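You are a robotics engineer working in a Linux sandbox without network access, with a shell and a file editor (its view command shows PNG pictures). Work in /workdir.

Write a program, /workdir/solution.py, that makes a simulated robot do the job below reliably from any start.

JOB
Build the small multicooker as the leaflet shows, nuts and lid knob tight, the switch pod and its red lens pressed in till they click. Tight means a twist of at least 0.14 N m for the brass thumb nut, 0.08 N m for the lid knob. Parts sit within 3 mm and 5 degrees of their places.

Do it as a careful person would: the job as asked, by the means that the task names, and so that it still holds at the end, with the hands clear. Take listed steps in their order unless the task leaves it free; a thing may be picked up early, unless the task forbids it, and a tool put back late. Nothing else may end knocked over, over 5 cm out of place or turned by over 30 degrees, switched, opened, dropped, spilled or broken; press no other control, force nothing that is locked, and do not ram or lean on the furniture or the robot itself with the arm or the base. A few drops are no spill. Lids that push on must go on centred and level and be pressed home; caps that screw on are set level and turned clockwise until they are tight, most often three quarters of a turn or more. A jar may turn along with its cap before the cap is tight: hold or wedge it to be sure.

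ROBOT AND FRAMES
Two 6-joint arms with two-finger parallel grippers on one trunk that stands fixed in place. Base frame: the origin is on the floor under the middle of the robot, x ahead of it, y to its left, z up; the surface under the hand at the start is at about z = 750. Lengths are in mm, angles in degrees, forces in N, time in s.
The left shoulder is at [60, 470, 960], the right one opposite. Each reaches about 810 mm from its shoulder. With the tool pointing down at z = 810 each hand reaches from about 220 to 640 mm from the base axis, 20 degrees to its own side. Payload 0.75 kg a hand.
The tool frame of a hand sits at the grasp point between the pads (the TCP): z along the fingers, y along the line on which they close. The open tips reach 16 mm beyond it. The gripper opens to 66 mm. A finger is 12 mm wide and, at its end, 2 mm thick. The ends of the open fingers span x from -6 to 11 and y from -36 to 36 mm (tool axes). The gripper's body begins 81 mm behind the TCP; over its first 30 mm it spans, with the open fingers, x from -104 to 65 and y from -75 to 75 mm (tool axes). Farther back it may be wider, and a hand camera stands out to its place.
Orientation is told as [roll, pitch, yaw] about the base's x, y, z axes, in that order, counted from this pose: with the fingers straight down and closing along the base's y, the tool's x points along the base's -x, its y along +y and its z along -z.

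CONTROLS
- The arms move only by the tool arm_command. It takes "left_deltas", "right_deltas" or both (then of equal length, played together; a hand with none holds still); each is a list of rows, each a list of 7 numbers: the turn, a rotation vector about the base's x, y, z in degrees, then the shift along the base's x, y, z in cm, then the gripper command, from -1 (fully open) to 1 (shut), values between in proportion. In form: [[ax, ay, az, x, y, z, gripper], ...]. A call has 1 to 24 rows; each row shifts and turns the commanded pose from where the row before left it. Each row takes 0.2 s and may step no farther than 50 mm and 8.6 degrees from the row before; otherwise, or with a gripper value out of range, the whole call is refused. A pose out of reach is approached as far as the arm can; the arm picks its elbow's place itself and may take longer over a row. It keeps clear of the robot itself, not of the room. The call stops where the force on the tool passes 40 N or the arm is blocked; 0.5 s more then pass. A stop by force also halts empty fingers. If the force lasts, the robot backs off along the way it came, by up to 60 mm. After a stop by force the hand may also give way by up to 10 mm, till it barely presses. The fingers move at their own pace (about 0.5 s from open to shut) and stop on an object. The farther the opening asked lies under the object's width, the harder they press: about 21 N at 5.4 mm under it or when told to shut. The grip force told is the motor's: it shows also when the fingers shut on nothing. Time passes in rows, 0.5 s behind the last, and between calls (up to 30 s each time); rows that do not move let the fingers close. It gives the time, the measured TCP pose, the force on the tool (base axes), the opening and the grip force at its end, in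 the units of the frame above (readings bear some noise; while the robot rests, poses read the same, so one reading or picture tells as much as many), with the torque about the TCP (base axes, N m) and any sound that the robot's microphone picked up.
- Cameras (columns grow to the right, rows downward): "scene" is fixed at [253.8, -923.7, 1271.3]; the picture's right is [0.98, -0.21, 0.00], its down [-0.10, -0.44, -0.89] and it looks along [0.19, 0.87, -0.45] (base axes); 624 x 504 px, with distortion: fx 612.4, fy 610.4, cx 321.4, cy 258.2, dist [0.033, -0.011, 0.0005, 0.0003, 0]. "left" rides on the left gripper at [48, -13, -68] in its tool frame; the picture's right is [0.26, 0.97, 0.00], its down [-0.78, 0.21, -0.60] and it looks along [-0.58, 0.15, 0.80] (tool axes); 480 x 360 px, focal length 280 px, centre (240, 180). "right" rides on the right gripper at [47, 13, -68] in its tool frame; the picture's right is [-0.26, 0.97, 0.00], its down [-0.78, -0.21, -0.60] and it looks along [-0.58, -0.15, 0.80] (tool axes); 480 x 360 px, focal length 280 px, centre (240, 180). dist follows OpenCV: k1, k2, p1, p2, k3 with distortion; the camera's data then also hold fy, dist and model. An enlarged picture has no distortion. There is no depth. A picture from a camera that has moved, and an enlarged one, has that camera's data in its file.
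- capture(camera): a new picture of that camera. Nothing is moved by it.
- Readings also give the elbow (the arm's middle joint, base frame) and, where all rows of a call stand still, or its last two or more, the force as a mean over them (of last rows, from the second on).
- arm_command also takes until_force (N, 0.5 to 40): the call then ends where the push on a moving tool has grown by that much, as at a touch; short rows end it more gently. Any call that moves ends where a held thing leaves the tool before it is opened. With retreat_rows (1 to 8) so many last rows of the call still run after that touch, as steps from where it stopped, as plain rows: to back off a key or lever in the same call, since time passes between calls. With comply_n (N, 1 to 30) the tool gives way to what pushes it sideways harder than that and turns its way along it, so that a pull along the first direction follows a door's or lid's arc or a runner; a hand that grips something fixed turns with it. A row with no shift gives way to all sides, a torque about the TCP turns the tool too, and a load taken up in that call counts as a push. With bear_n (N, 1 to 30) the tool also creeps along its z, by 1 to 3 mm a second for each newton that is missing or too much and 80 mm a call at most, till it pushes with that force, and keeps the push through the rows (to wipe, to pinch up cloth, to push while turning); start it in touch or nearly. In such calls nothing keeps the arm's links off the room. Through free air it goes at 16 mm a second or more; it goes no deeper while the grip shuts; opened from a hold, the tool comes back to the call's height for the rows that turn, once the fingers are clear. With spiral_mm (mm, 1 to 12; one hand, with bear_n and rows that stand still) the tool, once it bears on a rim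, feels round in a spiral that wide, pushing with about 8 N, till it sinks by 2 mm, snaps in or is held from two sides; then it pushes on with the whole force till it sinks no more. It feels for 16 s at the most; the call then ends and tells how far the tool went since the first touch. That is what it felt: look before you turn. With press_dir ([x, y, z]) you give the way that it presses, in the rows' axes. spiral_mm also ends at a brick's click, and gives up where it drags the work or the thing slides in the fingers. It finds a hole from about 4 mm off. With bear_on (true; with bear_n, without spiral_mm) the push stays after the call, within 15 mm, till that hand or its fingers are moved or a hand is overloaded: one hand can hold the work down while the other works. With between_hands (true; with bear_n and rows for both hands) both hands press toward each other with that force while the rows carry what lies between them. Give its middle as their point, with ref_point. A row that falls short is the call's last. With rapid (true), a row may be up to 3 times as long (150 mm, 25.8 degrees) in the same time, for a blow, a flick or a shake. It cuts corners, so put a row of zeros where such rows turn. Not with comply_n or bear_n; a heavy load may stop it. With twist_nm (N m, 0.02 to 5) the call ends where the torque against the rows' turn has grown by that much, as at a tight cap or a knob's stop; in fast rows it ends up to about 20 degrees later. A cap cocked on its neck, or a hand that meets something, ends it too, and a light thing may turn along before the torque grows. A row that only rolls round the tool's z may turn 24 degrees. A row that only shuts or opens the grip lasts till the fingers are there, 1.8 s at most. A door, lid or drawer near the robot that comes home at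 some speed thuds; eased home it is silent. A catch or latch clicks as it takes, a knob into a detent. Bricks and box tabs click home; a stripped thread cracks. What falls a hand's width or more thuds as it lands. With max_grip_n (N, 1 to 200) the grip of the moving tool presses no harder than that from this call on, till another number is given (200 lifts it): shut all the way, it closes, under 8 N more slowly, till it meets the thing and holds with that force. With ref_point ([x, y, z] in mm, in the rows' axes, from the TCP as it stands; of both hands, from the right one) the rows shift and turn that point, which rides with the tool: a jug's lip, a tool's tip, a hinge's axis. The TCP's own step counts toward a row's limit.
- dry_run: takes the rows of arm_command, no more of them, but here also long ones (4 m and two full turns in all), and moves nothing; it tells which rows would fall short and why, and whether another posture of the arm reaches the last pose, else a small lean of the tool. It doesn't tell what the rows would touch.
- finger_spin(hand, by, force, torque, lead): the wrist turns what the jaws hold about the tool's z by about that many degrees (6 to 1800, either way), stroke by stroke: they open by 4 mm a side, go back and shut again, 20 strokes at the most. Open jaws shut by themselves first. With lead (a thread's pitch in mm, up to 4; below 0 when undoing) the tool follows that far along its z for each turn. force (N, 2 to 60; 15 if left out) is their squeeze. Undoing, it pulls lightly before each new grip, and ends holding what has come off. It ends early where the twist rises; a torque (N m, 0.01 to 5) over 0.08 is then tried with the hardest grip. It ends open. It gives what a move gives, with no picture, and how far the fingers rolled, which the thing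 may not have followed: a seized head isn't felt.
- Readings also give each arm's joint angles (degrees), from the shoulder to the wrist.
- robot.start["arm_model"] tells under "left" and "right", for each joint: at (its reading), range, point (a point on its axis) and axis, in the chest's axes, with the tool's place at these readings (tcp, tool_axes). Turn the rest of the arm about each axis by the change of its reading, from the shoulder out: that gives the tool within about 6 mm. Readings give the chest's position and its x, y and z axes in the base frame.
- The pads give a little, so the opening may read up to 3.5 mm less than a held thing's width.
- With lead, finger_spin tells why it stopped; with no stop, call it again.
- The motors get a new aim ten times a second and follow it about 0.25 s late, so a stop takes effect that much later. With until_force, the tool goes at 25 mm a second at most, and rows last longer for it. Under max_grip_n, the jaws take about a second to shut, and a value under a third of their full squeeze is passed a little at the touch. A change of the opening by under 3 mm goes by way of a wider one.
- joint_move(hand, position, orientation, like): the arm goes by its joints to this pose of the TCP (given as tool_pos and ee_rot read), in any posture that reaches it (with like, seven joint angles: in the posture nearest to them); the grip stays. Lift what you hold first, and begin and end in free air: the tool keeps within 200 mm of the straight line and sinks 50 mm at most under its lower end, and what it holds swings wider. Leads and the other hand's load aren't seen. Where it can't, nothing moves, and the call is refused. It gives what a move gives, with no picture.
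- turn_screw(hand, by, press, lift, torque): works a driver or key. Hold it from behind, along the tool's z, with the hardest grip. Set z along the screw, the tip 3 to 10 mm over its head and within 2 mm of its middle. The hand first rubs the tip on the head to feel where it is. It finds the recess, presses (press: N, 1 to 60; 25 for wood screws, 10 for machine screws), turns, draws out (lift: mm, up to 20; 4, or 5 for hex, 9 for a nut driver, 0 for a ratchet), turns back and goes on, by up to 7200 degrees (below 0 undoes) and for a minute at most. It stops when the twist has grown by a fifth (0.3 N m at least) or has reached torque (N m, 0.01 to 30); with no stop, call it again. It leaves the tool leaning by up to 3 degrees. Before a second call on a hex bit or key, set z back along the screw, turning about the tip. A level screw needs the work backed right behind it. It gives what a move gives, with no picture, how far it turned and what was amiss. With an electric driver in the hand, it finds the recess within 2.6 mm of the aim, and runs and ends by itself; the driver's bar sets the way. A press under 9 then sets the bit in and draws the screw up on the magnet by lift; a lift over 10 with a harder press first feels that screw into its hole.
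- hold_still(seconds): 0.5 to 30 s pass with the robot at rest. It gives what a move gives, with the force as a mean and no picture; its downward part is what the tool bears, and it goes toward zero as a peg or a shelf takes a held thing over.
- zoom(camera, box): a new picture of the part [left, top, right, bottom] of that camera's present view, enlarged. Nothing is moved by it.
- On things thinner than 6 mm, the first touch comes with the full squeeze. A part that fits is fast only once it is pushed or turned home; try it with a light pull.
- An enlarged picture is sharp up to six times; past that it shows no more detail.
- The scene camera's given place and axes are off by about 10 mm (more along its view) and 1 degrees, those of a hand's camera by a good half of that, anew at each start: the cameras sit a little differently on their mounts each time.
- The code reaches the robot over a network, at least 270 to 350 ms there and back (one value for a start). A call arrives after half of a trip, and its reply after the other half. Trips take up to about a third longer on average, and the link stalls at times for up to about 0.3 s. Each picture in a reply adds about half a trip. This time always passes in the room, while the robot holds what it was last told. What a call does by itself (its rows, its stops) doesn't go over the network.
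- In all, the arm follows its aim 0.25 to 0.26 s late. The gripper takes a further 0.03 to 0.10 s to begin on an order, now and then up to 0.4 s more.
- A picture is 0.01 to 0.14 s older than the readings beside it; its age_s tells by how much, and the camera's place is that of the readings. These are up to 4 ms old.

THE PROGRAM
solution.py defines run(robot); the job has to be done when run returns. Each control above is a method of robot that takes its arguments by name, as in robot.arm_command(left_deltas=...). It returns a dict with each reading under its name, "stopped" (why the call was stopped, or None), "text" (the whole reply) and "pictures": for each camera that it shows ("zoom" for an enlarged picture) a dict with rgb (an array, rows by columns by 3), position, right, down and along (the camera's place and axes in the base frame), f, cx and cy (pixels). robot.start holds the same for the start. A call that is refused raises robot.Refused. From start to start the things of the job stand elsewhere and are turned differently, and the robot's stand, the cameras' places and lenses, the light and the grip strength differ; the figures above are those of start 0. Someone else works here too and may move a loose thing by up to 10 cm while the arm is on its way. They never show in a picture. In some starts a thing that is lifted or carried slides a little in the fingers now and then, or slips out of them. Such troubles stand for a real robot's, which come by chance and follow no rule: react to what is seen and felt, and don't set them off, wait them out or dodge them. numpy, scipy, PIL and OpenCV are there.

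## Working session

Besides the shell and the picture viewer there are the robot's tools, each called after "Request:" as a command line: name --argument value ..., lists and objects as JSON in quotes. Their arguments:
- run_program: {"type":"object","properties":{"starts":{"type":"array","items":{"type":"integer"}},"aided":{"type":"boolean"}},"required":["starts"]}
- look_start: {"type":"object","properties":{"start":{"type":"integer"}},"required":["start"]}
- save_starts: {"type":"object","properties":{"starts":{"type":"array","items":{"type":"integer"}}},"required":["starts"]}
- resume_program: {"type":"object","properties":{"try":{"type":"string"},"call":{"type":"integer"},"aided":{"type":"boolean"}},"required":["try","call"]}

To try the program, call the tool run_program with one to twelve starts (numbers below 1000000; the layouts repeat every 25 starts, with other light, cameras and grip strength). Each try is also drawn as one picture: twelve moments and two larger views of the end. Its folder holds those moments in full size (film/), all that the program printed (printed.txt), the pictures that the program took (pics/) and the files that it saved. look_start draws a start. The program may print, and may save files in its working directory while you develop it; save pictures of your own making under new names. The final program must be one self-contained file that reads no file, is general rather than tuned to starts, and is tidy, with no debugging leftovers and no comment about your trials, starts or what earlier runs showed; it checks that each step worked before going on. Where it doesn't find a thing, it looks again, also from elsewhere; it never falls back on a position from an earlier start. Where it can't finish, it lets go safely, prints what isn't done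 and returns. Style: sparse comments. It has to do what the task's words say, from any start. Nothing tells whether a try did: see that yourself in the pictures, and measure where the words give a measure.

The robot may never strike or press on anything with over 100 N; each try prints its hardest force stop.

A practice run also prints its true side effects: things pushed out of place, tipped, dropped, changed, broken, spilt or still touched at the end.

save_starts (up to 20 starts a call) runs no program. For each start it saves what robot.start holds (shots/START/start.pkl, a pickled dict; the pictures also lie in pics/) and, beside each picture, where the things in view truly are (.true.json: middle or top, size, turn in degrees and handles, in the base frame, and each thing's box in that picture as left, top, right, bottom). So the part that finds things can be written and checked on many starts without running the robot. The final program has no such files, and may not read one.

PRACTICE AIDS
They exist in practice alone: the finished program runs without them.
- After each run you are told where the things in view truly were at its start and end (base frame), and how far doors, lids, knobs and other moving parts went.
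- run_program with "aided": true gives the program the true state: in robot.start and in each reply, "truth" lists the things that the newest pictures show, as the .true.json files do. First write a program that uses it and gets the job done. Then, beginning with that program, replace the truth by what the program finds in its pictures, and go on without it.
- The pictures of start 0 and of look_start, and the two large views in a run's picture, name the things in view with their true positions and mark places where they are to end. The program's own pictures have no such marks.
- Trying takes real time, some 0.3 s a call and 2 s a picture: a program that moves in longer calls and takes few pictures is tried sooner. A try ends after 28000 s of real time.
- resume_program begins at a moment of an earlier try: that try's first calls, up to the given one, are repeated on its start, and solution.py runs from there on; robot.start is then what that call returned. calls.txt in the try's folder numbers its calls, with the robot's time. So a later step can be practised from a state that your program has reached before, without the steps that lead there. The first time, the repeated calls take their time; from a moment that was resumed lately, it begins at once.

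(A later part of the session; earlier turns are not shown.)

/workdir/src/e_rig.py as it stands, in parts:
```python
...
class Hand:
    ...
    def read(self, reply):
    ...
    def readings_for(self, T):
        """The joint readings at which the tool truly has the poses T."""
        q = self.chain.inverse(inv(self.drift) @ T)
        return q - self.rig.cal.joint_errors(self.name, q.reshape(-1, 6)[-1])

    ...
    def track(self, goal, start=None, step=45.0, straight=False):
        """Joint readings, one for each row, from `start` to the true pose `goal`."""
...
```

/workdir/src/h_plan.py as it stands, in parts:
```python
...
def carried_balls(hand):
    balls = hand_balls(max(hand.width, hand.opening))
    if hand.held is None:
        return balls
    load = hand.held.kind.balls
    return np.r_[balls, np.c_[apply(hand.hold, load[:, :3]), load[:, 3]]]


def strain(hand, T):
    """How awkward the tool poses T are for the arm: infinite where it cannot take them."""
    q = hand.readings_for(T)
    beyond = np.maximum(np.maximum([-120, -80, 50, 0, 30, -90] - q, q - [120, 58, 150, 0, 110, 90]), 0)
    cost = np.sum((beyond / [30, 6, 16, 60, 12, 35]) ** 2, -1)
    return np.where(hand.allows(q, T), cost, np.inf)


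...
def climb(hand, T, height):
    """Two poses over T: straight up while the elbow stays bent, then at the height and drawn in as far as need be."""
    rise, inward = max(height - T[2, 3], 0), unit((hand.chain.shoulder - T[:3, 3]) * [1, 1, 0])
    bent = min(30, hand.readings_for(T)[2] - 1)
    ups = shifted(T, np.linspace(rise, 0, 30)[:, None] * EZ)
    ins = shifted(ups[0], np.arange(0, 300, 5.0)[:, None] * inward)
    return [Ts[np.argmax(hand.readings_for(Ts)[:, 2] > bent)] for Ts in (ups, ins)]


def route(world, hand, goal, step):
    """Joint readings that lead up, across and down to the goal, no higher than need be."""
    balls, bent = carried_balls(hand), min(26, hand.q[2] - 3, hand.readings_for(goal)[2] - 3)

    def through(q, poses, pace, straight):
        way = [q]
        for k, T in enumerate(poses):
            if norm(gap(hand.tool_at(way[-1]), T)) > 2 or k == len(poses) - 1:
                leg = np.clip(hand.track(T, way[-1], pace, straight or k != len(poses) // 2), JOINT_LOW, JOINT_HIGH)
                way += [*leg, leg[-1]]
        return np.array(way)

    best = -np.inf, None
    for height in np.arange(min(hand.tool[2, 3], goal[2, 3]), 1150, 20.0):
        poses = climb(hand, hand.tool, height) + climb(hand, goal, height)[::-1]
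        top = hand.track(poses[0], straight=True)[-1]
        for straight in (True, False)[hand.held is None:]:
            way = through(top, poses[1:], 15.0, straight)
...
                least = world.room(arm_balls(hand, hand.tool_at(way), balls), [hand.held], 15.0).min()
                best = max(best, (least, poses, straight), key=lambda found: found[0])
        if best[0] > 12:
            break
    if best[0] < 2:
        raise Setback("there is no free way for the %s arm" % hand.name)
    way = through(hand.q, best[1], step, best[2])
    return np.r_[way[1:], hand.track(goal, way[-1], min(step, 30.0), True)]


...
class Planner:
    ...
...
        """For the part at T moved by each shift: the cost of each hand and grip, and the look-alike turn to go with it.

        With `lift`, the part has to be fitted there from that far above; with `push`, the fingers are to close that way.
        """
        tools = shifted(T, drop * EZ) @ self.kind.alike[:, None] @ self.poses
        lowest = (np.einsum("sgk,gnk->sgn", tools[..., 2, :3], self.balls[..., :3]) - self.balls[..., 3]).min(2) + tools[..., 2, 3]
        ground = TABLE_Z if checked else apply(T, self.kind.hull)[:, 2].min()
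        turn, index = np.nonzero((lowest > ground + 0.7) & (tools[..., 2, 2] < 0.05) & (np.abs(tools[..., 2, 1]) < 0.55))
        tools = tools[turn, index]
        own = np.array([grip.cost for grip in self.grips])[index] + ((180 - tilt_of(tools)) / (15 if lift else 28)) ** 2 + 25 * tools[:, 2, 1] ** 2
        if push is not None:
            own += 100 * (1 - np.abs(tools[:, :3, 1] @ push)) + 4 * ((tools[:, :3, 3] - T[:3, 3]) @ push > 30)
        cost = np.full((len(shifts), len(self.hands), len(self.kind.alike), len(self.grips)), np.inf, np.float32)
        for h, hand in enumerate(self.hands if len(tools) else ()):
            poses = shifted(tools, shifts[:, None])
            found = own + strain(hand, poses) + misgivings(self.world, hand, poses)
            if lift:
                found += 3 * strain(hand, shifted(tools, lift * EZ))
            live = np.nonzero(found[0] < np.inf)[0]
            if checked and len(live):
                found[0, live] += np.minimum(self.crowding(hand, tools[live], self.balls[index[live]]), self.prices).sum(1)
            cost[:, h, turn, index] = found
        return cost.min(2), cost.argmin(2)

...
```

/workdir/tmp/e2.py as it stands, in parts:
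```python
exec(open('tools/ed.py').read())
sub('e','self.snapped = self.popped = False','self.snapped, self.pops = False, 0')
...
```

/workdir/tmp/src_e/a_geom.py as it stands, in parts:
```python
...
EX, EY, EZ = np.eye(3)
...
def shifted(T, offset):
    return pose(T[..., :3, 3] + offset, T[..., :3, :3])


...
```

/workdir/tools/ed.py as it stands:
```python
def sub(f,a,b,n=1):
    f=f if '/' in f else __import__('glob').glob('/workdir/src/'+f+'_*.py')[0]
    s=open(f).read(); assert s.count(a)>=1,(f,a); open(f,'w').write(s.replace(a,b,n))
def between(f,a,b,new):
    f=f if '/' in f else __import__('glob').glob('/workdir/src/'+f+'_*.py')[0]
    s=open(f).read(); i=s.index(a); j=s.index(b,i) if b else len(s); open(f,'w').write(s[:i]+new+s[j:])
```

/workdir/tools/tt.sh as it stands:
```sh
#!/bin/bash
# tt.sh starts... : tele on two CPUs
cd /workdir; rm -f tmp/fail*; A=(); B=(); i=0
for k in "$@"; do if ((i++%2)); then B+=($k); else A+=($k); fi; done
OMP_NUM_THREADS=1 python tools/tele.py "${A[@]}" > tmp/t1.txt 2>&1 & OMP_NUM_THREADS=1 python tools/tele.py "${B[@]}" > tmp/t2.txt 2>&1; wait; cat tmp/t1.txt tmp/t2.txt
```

```bash
cd /workdir && cat > tmp/e3.py <<'EOF'
exec(open('tools/ed.py').read())
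sub('h','''    cost = np.sum((beyond / [30, 6, 16, 60, 12, 35]) ** 2, -1)
''','''    cost = np.sum((beyond / [30, 6, 16, 60, 12, 35]) ** 2, -1) + (np.maximum(39 - q[..., 2], 0) / 4) ** 2
''')
sub('h','bent = min(30, hand.readings_for(T)[2] - 1)','bent = np.clip(hand.readings_for(T)[2] - 12, 18, 30)')
sub('h','''    balls, bent = carried_balls(hand), min(26, hand.q[2] - 3, hand.readings_for(goal)[2] - 3)
''','''    balls = carried_balls(hand)
''')
sub('h','''        top = hand.track(poses[0], straight=True)[-1]
''','''        top, bent = hand.track(poses[0], straight=True)[-1], min(26, hand.readings_for(np.array(poses))[:, 2].min() - 1.5)
''')
sub('h','''            if lift:
                found += 3 * strain(hand, shifted(tools, lift * EZ))
''','''            if lift:
                found += 2 * strain(hand, shifted(tools, lift * EZ))
            elif checked:
                found += strain(hand, shifted(tools, (32 if self.kind.name == "paddle" else 15) * EZ)) / 2
''')
EOF
python tmp/e3.py; time tools/tt.sh 7 9 8 1 v | cut -c1-1500; cat tools/why.py
```

```text
== start 7 FAIL origin [445. -71.] site [ 395. -101.] 0 missing [] 70s
   base:r(t0>0 e84>100) 
   FAIL spring no hand can take the spring to its place 
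 spacer:l(t45>45 e46>58)>[293.  29.] spacer:r(t0>0 e60>62) 
   FAIL spacer no hand can take the spacer to its place 
 
   FAIL spacer no hand can take the spacer to its place 
 plate:l(t22>22 e117>45) nut:r(t0>0 e101>61) nut:r(t0>0 e133>145)>[ 285. -426.] nut:r(t45>45 e111>71)>[ 563. -471.] nut:r(t0>0 e79>70) nut:r(t8>7 e34>118)>[ 363. -331.] nut:r(t0>0 e124>98) thermostat:r(t15>15 e48>95)>[ 563. -481.] thermostat:r(t0>0 e79>79) shell:l(t1>2 e48>101)>[513. 279.] shell:l(t15>15 e59>43) pod:r(t8>8 e66>103) press:r(t8>0 e101>99) lens:r(t0>0 e106>98) press:r(t8>0 e102>99) pot:r(t9>8 e98>103 sk9) lid:r(t9>0 e125>72) knob:r(t0>0 e143>69) cup:r(t8>8 e58>54) holder:r(t0>0 e88>98) paddle:r(t30>30 e37>111) 27
== start 8 ok origin [ 495. -121.] site [ 455. -136.] -12 missing [] 94s
   nut:r(t0>0 e89>129)>[ 353. -361.] base:r(t0>0 e86>92) spring:r(t49>49 e42>64)>[ 603. -521.] spring:r(t0>0 e63>73) spacer:r(t15>0 e117>111)>[ 410. -635.] spacer:r(t45>45 e70>61)>[ 633. -451.] spacer:r(t0>0 e49>55) spacer:r(t7>8 e76>67) spacer:r(t0>0 e54>94) plate:l(t0>0 e129>75)>[423. 119.] plate:r(t30>30 e43>107) nut:r(t0>0 e107>54) nut:r(t0>0 e129>61) nut:r(t0>0 e75>93) thermostat:l(t15>15 e57>76)>[343. -21.] thermostat:r(t0>0 e68>72) shell:l(t2>2 e68>46)>[453. 119.] shell:r(t30>30 e38>53) pot:r(t9>8 e56>116 sk9)>[ 393. -351.] pod:r(t41>41 e43>58)>[ 633. -351.] pod:r(t8>8 e55>95) press:r(t7>0 e93>99) lens:r(t0>0 e95>90) press:r(t0>0 e88>99) pot:r(t9>8 e116>78 sk9) lid:r(t0>0 e127>64) knob:r(t15>15 e92>120)>[ 363. -411.] knob:r(t0>0 e130>62) cup:r(t8>8 e91>40) holder:r(t25>38 e45>72)>[ 623. -521.] holder:r(t0>0 e51>94) paddle:r(t37>38 e45>113) 32
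== start 9 FAIL origin [545.  29.] site [ 485. -166.] -24 missing [] 89s
   thermostat:r(t49>49 e38>68)>[393. -11.] pot:r(t9>8 e38>66 sk9)>[ 663. -291.] pot:r(t9>8 e67>98 sk9) knob:r(t45>45 e44>64)>[392.  93.] knob:l(t45>45 e55>68)>[393.  -1.] cup:r(t8>8 e103>32) 
   FAIL paddle no hand can take the paddle to its place 
 33
== start 1 ok origin [495. -21.] site [ 425. -111.] -24 missing [] 86s
   spring:l(t47>45 e79>62 sk15) pod:r(t45>45 e45>76)>[ 603. -361.] pot:l(t24>24 e63>49 sk9) paddle:r(t49>49 e40>122) 28
import sys; ARGS=sys.argv[1:]; __name__='x'
exec(open('/workdir/tools/tele.py').read())
np.set_printoptions(precision=1)
def load(tag):
    j=Tele(int(tag.split('_')[0])); Ts,j.site,j.kept=pickle.load(open(f'/workdir/tmp/fail{tag}.pkl','rb'))
    for t,(T,b) in zip(j.world.things,Ts): t.T,t.built=T,b
    return j
def why(j,t,T=None):
    W=j.world; T=t.T if T is None else T; p=Planner(W,j.hands,t,j.kept,[]); print(t.kind.name,apply(T,t.kind.middle),'tilt %.0f'%tilt_of(T),'d',[round(norm((T[:3,3]-h.chain.shoulder)[:2])) for h in j.hands],'front',W.leaflet.low[0].round(),'cost',p.options(T)[0].min())
    out=[]; tools=T@t.kind.alike[:,None]@p.poses
    for h in j.hands:
        ok=(strain(h,tools)<np.inf)&(tools[...,2,2]<.05)&(np.abs(tools[...,2,1])<.55)
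        for a,g in zip(*np.nonzero(ok)):
            U=tools[a,g]; rooms=[W.room(arm_balls(h,P,p.balls[g]),[t]) for P in (U,hover(U,.25),hover(U,.6),hover(U),shifted(U,25*EZ))]; rooms=np.array(rooms); k=np.unravel_index(rooms.argmin(),rooms.shape)
            out.append((rooms.min(),h,U,g,k))
    for r,h,U,g,k in sorted(out,key=lambda o:-o[0])[:4]:
        P=(U,hover(U,.25),hover(U,.6),hover(U),shifted(U,25*EZ))[k[0]]; b=arm_balls(h,P,p.balls[g])[k[1]]
        d={'table':b[2]-TABLE_Z,'leaflet':W.leaflet.distance(b[None,:3])[0],'mat':MAT.distance(b[None,:3]-W.origin)[0],'fix':FIXTURES.distance(b[None,:3]-W.origin)[0],'body':max(b[0]-140,b[2]-860)}; d.update({u.kind.name:u.shape.distance(apply(inv(u.T),b[None,:3]))[0] for u in W.things if u is not t})
        print('   room %.1f'%r,h.name,'tilt %.0f'%(180-tilt_of(U)),'elbow %.0f'%h.readings_for(U)[2],'hover ok',h.reaches(hover(U)),'stage',k[0],'ball',np.r_[p.balls[g],np.zeros((6,4))][k[1]],min(d,key=d.get))
if ARGS:
  for a in ARGS:
    tag,name=a.split(':'); j=load(tag)
    for t in j.world.all(name):
        if not t.built: why(j,t)
def dbg(tag,name,k=0):
    j=load(tag); t=[t for t in j.world.all(name) if not t.built][k]; st=STEPS[int(tag.split('_')[1])]; p=j.planner(t); g=shifted(j.seat(st),st.free*EZ)
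    last=p.options(g,lift=st.entry-st.free+12)[0][0]
    print('--',tag,name,t.middle,'first',p.first[0].min(1),'last',last.min(1))
    if p.first[0].min()>60: why(j,t)
    if last.min()>60: why(j,t,g)
    lean=lambda c:sorted(set(int(round(np.degrees(np.arctan2(p.poses[g][0,2],-p.poses[g][2,2])))) for h,g in zip(*np.nonzero(c<np.inf))))
    print('  first leans',lean(p.first[0]),'\n  last',lean(last))
    for r in t.kind.rests:
        s=p.stages([r]); print('  rest',r[2].round(1),len(s),lean(np.min([x[2] for x in s],0)) if s else '')
    return j,t,p
real	3m0.986s
user	5m20.195s
sys	0m13.677s
```

```bash
cd /workdir && wc -l src/*.py && ls tools tmp | head -120 && nproc
```

```text
   151 src/a_geom.py
   201 src/b_calib.py
   196 src/c_solids.py
   174 src/d_view.py
   206 src/e_rig.py
   216 src/f_parts.py
   272 src/g_world.py
   331 src/h_plan.py
   259 src/i_skills.py
   541 src/j_job.py
  2547 total
tmp:
a.py
b.py
base.pkl
body.py
body2.pkl
body3.py
body4.py
c.py
chk.py
col.pkl
d.py
dry1.py
e.py
e1.py
e2.py
e3.py
e4.py
e5.py
e6.py
ed1.py
exp1.py
exp2.py
f.py
fail7_0.pkl
fail7_0.png
fail7_2.pkl
fail7_2.png
fail7_3.pkl
fail7_3.png
fail9_17.pkl
fail9_17.png
ff.py
fits.pkl
fr.py
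fr2.py
fr3.py
g.py
h.py
j.py
j2.py
j3.py
j4.py
j_015_start0.pkl
j_015_start2.pkl
j_015_start4.pkl
jl.py
jw.py
l10.py
l6.pkl
l9.py
lidlook.py
m.png
m1.png
m1.png.pkl
m2.png
m2.png.pkl
m3.png
m_nut.png
m_spacer.png
m_spring.png
m_thermostat.png
matloc.py
model.py
mods.py
nonuts.py
o1.txt
o2.txt
p.py
q.py
r.py
src_a
src_b
src_c
src_d
src_e
st.py
sv0.pkl
sv1.pkl
sv10.pkl
sv11.pkl
sv2.pkl
sv3.pkl
sv4.pkl
sv5.pkl
sv6.pkl
sv7.pkl
sv8.pkl
sv9.pkl
t.py
t1.txt
t2.py
t2.txt
t3.py
w0.pkl
w1.pkl
w10.pkl
w11.pkl
w2.pkl
w3.pkl
w4.pkl
w5.pkl
w6.pkl
w7.pkl
w8.pkl
w9.pkl
x1.py
x1all.py
x2.py
x3.py
x_lid.py

tools:
base0.py
build.py
dbg.py
dev.py
draw.py
ed.py
kin.py
2
```

```bash
cd /workdir && cat src/h_plan.py
```

```text
# ---------------------------------------------------------------- planning

class Setback(Exception):
    """Something did not work out, and may be tried again."""


class Impasse(Setback):
    """There is no way to do something as things stand."""


def hover(T, share=1.0):
    """Where the tool waits before it goes to the pose T."""
    return shifted(T, share * (15 * EZ - 45 * T[..., :3, 2]))


def arm_balls(hand, T, balls):
    """The balls that ride on the tool at the poses T, and those of the forearm."""
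    elbow, wrist = (p[..., None, :] for p in hand.chain.links(hand.readings_for(T))[3:5])
    forearm = wrist + np.linspace(0.15, 1, 6)[:, None] * (elbow - wrist)
    centres = np.concatenate([apply(T, balls[..., :3]), forearm], -2)
    radii = np.concatenate([balls[..., 3:], np.full(balls.shape[:-2] + (6, 1), 38.0)], -2)
    return np.concatenate([centres, np.broadcast_to(radii, centres.shape[:-1] + (1,))], -1)


def carried_balls(hand):
    balls = hand_balls(max(hand.width, hand.opening))
    if hand.held is None:
        return balls
    load = hand.held.kind.balls
    return np.r_[balls, np.c_[apply(hand.hold, load[:, :3]), load[:, 3]]]


def strain(hand, T):
    """How awkward the tool poses T are for the arm: infinite where it cannot take them."""
    q = hand.readings_for(T)
    beyond = np.maximum(np.maximum([-120, -80, 50, 0, 30, -90] - q, q - [120, 58, 150, 0, 110, 90]), 0)
    cost = np.sum((beyond / [30, 6, 16, 60, 12, 35]) ** 2, -1) + (np.maximum(39 - q[..., 2], 0) / 4) ** 2
    return np.where(hand.allows(q, T), cost, np.inf)


def misgivings(world, hand, T):
    """What it costs that the tool poses T are like those with which the hand has failed."""
    cost = 0.0
    for failed in (U for h, U in world.shunned if h is hand):
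        apart, turned = norm(T[..., :3, 3] - failed[:3, 3]), 3 - np.einsum("...ij,ij", T[..., :3, :3], failed[:3, :3])
        cost += 4 * np.exp(-(apart / 25) ** 2 - turned / 0.06) + 1.5 * np.exp(-(apart / 60) ** 2)
    return cost


def climb(hand, T, height):
    """Two poses over T: straight up while the elbow stays bent, then at the height and drawn in as far as need be."""
    rise, inward = max(height - T[2, 3], 0), unit((hand.chain.shoulder - T[:3, 3]) * [1, 1, 0])
    bent = np.clip(hand.readings_for(T)[2] - 12, 18, 30)
    ups = shifted(T, np.linspace(rise, 0, 30)[:, None] * EZ)
    ins = shifted(ups[0], np.arange(0, 300, 5.0)[:, None] * inward)
    return [Ts[np.argmax(hand.readings_for(Ts)[:, 2] > bent)] for Ts in (ups, ins)]


def route(world, hand, goal, step):
    """Joint readings that lead up, across and down to the goal, no higher than need be."""
    balls = carried_balls(hand)

    def through(q, poses, pace, straight):
        way = [q]
        for k, T in enumerate(poses):
            if norm(gap(hand.tool_at(way[-1]), T)) > 2 or k == len(poses) - 1:
                leg = np.clip(hand.track(T, way[-1], pace, straight or k != len(poses) // 2), JOINT_LOW, JOINT_HIGH)
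                way += [*leg, leg[-1]]
        return np.array(way)

    best = -np.inf, None
    for height in np.arange(min(hand.tool[2, 3], goal[2, 3]), 1150, 20.0):
        poses = climb(hand, hand.tool, height) + climb(hand, goal, height)[::-1]
        top, bent = hand.track(poses[0], straight=True)[-1], min(26, hand.readings_for(np.array(poses))[:, 2].min() - 1.5)
        for straight in (True, False)[hand.held is None:]:
            way = through(top, poses[1:], 15.0, straight)
            if np.abs(np.diff(way, axis=0)).max() < 20 and way[:, 2].min() > bent and hand.clears_stand(way).all():
                least = world.room(arm_balls(hand, hand.tool_at(way), balls), [hand.held], 15.0).min()
                best = max(best, (least, poses, straight), key=lambda found: found[0])
        if best[0] > 12:
            break
    if best[0] < 2:
        raise Setback("there is no free way for the %s arm" % hand.name)
    way = through(hand.q, best[1], step, best[2])
    return np.r_[way[1:], hand.track(goal, way[-1], min(step, 30.0), True)]


def vantage(world, hands, point, distance, avoid=()):
    """The hand and the tool pose for a look at the point, along another line than those in `avoid`."""
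    R = tool_axes(np.arange(0, 360, 20.0)[:, None], np.arange(-36, 37, 9.0)).reshape(-1, 3, 3)
    options = []
    for hand, far in itertools.product(hands, (1, 1.25, 1.6)):
        mount = hand.rig.cal.mount(hand.name)
        sight = R @ mount[:3, :3] @ unit(np.array([0, -0.15, 1]))
        T = pose(point - far * distance * sight - R @ mount[:3, 3], R)
        cost = strain(hand, T) + misgivings(world, hand, T) + ((np.degrees(np.arccos(-sight[:, 2])) - 18) / 14) ** 2 + 8 * (far - 1)
        cost += norm(hand.readings_for(T) - hand.q) / 150 + sum(4 * np.exp((sight @ line - 1) * 12) for line in avoid)
        options += [(cost[k], hand, T[k], sight[k]) for k in np.nonzero(cost < np.inf)[0]]
    for _, hand, T, sight in sorted(options, key=lambda o: o[0]):
        if world.room(arm_balls(hand, T, hand_balls(FULL_OPEN)), within=25.0).min() > 20:
            return hand, T, sight
    raise Setback("a place cannot be looked at")


class Move:
    """One way to carry a part: the hand, its grip (a pose in the part's frame) and the pose that the part gets."""

    def __init__(self, hand, grip, goal, final):
        self.hand, self.grip, self.goal, self.final = hand, grip, goal, final


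def lies_under(thing, points, margin):
    """Whether the thing is in the way of what has these points, as that comes down from above."""
    own, sides = apply(thing.T, thing.shape.points), ConvexHull(points[:, :2]).equations
    return np.any((own[:, 2] > points[:, 2].min() - 1) & ((own[:, :2] @ sides[:, :2].T + sides[:, 2]).max(1) < margin))


class Planner:
    """Finds how to get a part to a pose, setting it down on the way where the grip or the hand has to change.

    Other loose parts, unless they count as `fixed`, may be set aside first at a price.
    """
    DETOUR = 6.0

    def __init__(self, world, hands, thing, kept, fixed, grips=None):
        self.world, self.hands, self.thing, self.kind, self.kept = world, hands, thing, thing.kind, kept
        self.holder = next((hand for hand in hands if hand.held is thing), None)
        self.grips = (grips or thing.kind.grips) + ([Grip(inv(self.holder.hold), self.holder.grip.width)] if self.holder else [])
        self.poses = np.array([grip.T for grip in self.grips])
        self.balls = np.array([hand_balls(grip.opening) for grip in self.grips])
        self.movable = [t for t in world.things if t.T is not None and t is not thing
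                        and not (self.holder or t.built or t in fixed or t.kind.name == "base")]
        self.prices = np.array([np.inf] + [8 + t.shape.radius / 4 + 10 * (t.kind.name == "paddle") for t in self.movable])

    def crowding(self, hand, T, balls):
        """What it costs that the fixed things, and each movable one, are near as the hand goes to the poses T."""
        found = np.zeros((len(T), len(self.prices)))
        found[~hand.reaches(hover(T)), 0] = np.inf
        for poses in (T, hover(T, 0.25), hover(T, 0.6), hover(T), shifted(T, 25 * EZ)):
            for live in np.array_split(np.nonzero(found[:, 0] < np.inf)[0], len(T) // 200 + 1):
                if len(live):
                    arm = arm_balls(hand, poses[live], balls[live])
                    room = np.array([self.world.room(arm, self.movable + [self.thing], 4.5)]
                                    + [room_from(t.shape, t.T, arm, 4.5) for t in self.movable])
                    cost = np.where(room + np.minimum(arm[..., 3] / 4, 5) > 1, ((4.5 - room) / 2) ** 2, np.inf)
                    found[live] = np.maximum(found[live], cost.max(2).T)
        return found

    def options(self, T, shifts=np.zeros((1, 3)), checked=True, lift=0.0, push=None, drop=0.0):
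        """For the part at T moved by each shift: the cost of each hand and grip, and the look-alike turn to go with it.

        With `lift`, the part has to be fitted there from that far above; with `push`, the fingers are to close that way.
        """
        tools = shifted(T, drop * EZ) @ self.kind.alike[:, None] @ self.poses
        lowest = (np.einsum("sgk,gnk->sgn", tools[..., 2, :3], self.balls[..., :3]) - self.balls[..., 3]).min(2) + tools[..., 2, 3]
        ground = TABLE_Z if checked else apply(T, self.kind.hull)[:, 2].min()
        turn, index = np.nonzero((lowest > ground + 0.7) & (tools[..., 2, 2] < 0.05) & (np.abs(tools[..., 2, 1]) < 0.55))
        tools = tools[turn, index]
        own = np.array([grip.cost for grip in self.grips])[index] + ((180 - tilt_of(tools)) / (15 if lift else 28)) ** 2 + 25 * tools[:, 2, 1] ** 2
        if push is not None:
            own += 100 * (1 - np.abs(tools[:, :3, 1] @ push)) + 4 * ((tools[:, :3, 3] - T[:3, 3]) @ push > 30)
        cost = np.full((len(shifts), len(self.hands), len(self.kind.alike), len(self.grips)), np.inf, np.float32)
        for h, hand in enumerate(self.hands if len(tools) else ()):
            poses = shifted(tools, shifts[:, None])
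            found = own + strain(hand, poses) + misgivings(self.world, hand, poses)
            if lift:
                found += 2 * strain(hand, shifted(tools, lift * EZ))
            elif checked:
                found += strain(hand, shifted(tools, (32 if self.kind.name == "paddle" else 15) * EZ)) / 2
            live = np.nonzero(found[0] < np.inf)[0]
            if checked and len(live):
                found[0, live] += np.minimum(self.crowding(hand, tools[live], self.balls[index[live]]), self.prices).sum(1)
            cost[:, h, turn, index] = found
        return cost.min(2), cost.argmin(2)

    def first(self):
        """The options for taking the part from where it is."""
        if self.holder is None:
            return [a[0] for a in self.options(self.thing.T)]
        cost = np.full((len(self.hands), len(self.grips)), np.inf)
        cost[self.hands.index(self.holder), -1] = 0
        return cost, np.zeros(cost.shape, int)

    def cheapest(self, cost, turn):
        """The hand and the grip of the cheapest of these options."""
        if cost.min() == np.inf:
            raise Impasse("no hand can get at the %s" % self.kind.name)
        h, g = np.unravel_index(cost.argmin(), cost.shape)
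        return self.hands[h], Grip(self.kind.alike[turn[h, g]] @ self.poses[g], self.grips[g].width)

    def blockers(self, move):
        """The things that have to be set aside for the move, and the outlines of the room that it needs."""
        tools, balls = np.array([self.thing.T, move.goal]) @ move.grip.T, hand_balls(move.grip.opening)
        near = (self.crowding(move.hand, tools, np.array([balls] * 2)) > self.prices)[:, 1:].any(0)
        part = apply(move.goal, self.kind.hull)
        outlines = [np.vstack([centres + (balls[:, 3:] + 5) * out for out in ring_points(1, 0, 8)]) for centres in apply(tools, balls[:, :3])]
        return [t for t, blocks in zip(self.movable, near) if blocks or lies_under(t, part, 5)], outlines + [part]

    def stopovers(self, T, shifts=np.zeros((1, 3)), checked=True):
        """The options for setting the part down at T moved by each shift, and the costs of taking it up again."""
        down, turn = self.options(T, shifts, checked, drop=self.kind.drop)
        return down, turn, self.options(T, shifts, checked)[0] if self.kind.drop else down

    def stages(self, rests):
        """Free places on the table: the part's poses there, their costs, and the options at each."""
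        world, kind, found = self.world, self.kind, []
        small = [t for t in self.movable if t.shape.radius < 45 < kind.shape.radius]
        space, cleared = (world.open_space([self.thing] + gone, self.kept) for gone in ([], small))
        spots = world.spots(10.0).reshape(-1, 3)
        spots = spots[np.min([norm((spots - hand.chain.shoulder)[:, :2]) for hand in self.hands], 0) < 680]
        square = (spots[:, :2] // 60) @ [1, 100]
        for rest, yaw in ((rest, yaw) for rest in rests for yaw in kind.headings(rest, 30)):
            T = shifted(world.laid(kind, rot(2, yaw) @ rest, world.origin), -world.origin)
            outline = apply(T, kind.hull) * [1, 1, 0]
            outline = outline[cv2.convexHull(np.float32(outline[:, :2]), returnPoints=False)[:, 0]]
            outline = np.vstack([outline[::len(outline) // 24 + 1] * k for k in np.linspace(0, 1, int(kind.shape.radius / 18) + 2)])
            free = space(spots[:, None] + outline).min(1)
            level = np.where(world.inset(spots) > 0, world.inset(spots[:, None] + 0.8 * outline).min(1),
                             -world.inset(spots[:, None] + outline).max(1)) > 8
            price = (np.maximum(45 - free, 0) / 20) ** 2 + 20 * (free < 12) + 0.5 * (spots[:, 2] < MAT_Z)
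            price[~level | (cleared(spots[:, None] + outline).min(1) < 12)] = np.inf
            order = np.argsort(price)[:np.sum(price < np.inf)]
            chosen = order[np.unique(square[order], return_index=True)[1]]
            if len(chosen):
                options = self.stopovers(shifted(T, spots[chosen[0]]), spots[chosen] - spots[chosen[0]], False)
                found += zip(shifted(T, spots[chosen]), price[chosen], *options)
        return found

    def plan(self, goal, lift, screwed=False, aside=False):
        """The first move toward the goal; with `aside`, one that ends on the table."""
        last, last_turn = (a[0] for a in self.options(goal, checked=not aside, lift=lift))
        if screwed:
            last[:, 1:] = np.inf
            elbows = np.array([hand.readings_for(goal @ self.poses[0])[2] for hand in self.hands])
            last[:, 0] += (np.maximum(62 - elbows, 0) / 6) ** 2
        first, first_turn = self.first

        def move(h, g, T, turn, final):
            before = self.kind.alike[first_turn[h, g]]
            grip = Grip(before @ self.poses[g], self.grips[g].width)
            return Move(self.hands[h], grip, T @ self.kind.alike[turn[h, g]] @ inv(before), final)

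        direct = first + last + (np.inf if aside else 0)
        least, best = direct.min(), move(*np.unravel_index(direct.argmin(), direct.shape), goal, last_turn, True)
        bound = self.DETOUR + first.min() + last.min() + 2
        standing = [] if self.kind.name == "paddle" else self.kind.rests[:1]
        lying, upended = ([R for R in self.kind.rests if abs(R[2, 2] - z) < 0.1] for z in (0, -1))
        stages = []
        for rests, limit in ((standing, bound), (lying, bound + 20), (upended, 1e6)):
            if least > limit and rests:
                stages += self.stages(rests)
                found = self.detour(stages, first, last, least)
                if found:
                    least, best = found[0], move(*found[1:], False)
        if least == np.inf:
            raise Impasse("no hand can take the %s to its place" % self.kind.name)
        return best

    def detour(self, stages, first, last, limit):
        """The cheapest way over the stages, if under the limit: its cost, then hand, grip, pose and turns of its first move."""
        if not stages:
            return None
        poses, price, down, turn, up = (np.array(column) for column in zip(*stages))
        checked = np.zeros(len(poses), bool)
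        for _ in range(120):
            ahead, chain = last, []
            for _ in range(3):
                onward = (up + ahead).reshape(len(up), -1)
                landing = down + (onward.min(1) + price + self.DETOUR)[:, None, None]
                chain.append((landing.argmin(0), landing.min(0) < last, onward.argmin(1)))
                ahead = np.minimum(last, landing.min(0))
            total = first + landing.min(0)
            if not total.min() < limit:
                return None
            h, g = held = np.unravel_index(total.argmin(), total.shape)
            used = []
            for stage, staged, onward in chain[::-1]:
                if used and not staged[held]:
                    break
                used.append(stage[held])
                held = np.unravel_index(onward[used[-1]], total.shape)
            if checked[used].all():
                return total.min(), h, g, shifted(poses[used[0]], self.kind.drop * EZ), turn[used[0]]
            for k in set(used) - set(np.nonzero(checked)[0]):
                down[k], turn[k], up[k] = (a[0] for a in self.stopovers(poses[k]))
                checked[k] = True
                price += ~checked * np.maximum(1 - norm(poses[:, :3, 3] - poses[k, :3, 3]) / 150, 0)
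        return None


def swept_gap(points, start, sites):
    """How far each point stays from the base as it slides from the pose `start` to each of the sites."""
    gaps = []
    for centre, radius in (([0, 0, 0], 87), ([-108, 0, 0], 38)):
        a, run = apply(start, centre)[:2], (apply(sites, [centre])[:, :, :2] - apply(start, centre)[:2])
        share = np.clip(np.sum((points[:, :2] - a) * run, -1) / (np.sum(run * run, -1) + 1e-9), 0, 1)
        gaps.append(norm(points[:, :2] - a - share[..., None] * run) - radius)
    return np.minimum(*gaps)


def in_the_way(thing, start, sites):
    """For each site, whether the thing would hinder the base on its way there."""
    points = apply(thing.T, thing.kind.hull[::len(thing.kind.hull) // 40 + 1])
    return (norm(sites[:, :3, 3] - start[:3, 3]) > 5) & (swept_gap(points, start, sites).min(1) < 8)


def choose_site(world, hands, fixed):
    """A pose for the base in which one arm reaches the posts and the lid's knob with its tool upright."""
    start = world.all("base")[0].T
    steps = np.array(list(itertools.product(range(-90, 61, 10), range(-345, 346, 15), range(-24, 25, 12))), float)
    sites = pose(start[:3, 3] + steps * [1, 1, 0], rot(2, steps[:, 2]) @ start[:3, :3])
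    tools = pose(apply(sites, [(*post, 66) for post in POSTS] + [(0, 0, 180)]), tool_axes(0))
    elbows = [hand.readings_for(tools)[..., 2].min(1) for hand in hands]
    cost = np.min([np.where(e > 34, (np.maximum(60 - e, 0) / 9) ** 2, np.inf) for e in elbows], 0)
    cost += norm(steps[:, :2]) / 100 + (steps[:, 2] / 24) ** 2 + 2 * steps.any(1)
    cost[(world.inset(sites[:, :3, 3]) < 95) | (world.inset(apply(sites, [(-108, 0, 0)])[:, 0]) < 5)] = np.inf
    sites, cost = sites[cost < np.inf], cost[cost < np.inf]
    fixtures = FIXTURES.points[::20] + world.origin
    cost[swept_gap(fixtures, start, sites).min(1) < 8] += 100
    for thing in world.things:
        name, apart = thing.kind.name, norm((sites[:, :3, 3] - thing.middle)[:, :2])
        if name == "paddle":
            cost += (np.maximum(200 - apart, 0) / 25) ** 2
        elif name != "base":
            shut_in = (apart < 100 + 0.8 * thing.shape.radius) & (name not in ("spring", "spacer", "plate", "nut", "thermostat"))
            blocks = in_the_way(thing, start, sites)
            cost += (blocks | shut_in) * (1.5 + (thing.shape.radius / 35) ** 2 + 10 * (name == "shell")) + 100 * blocks * (thing in fixed)
    return sites[cost.argmin()]
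```

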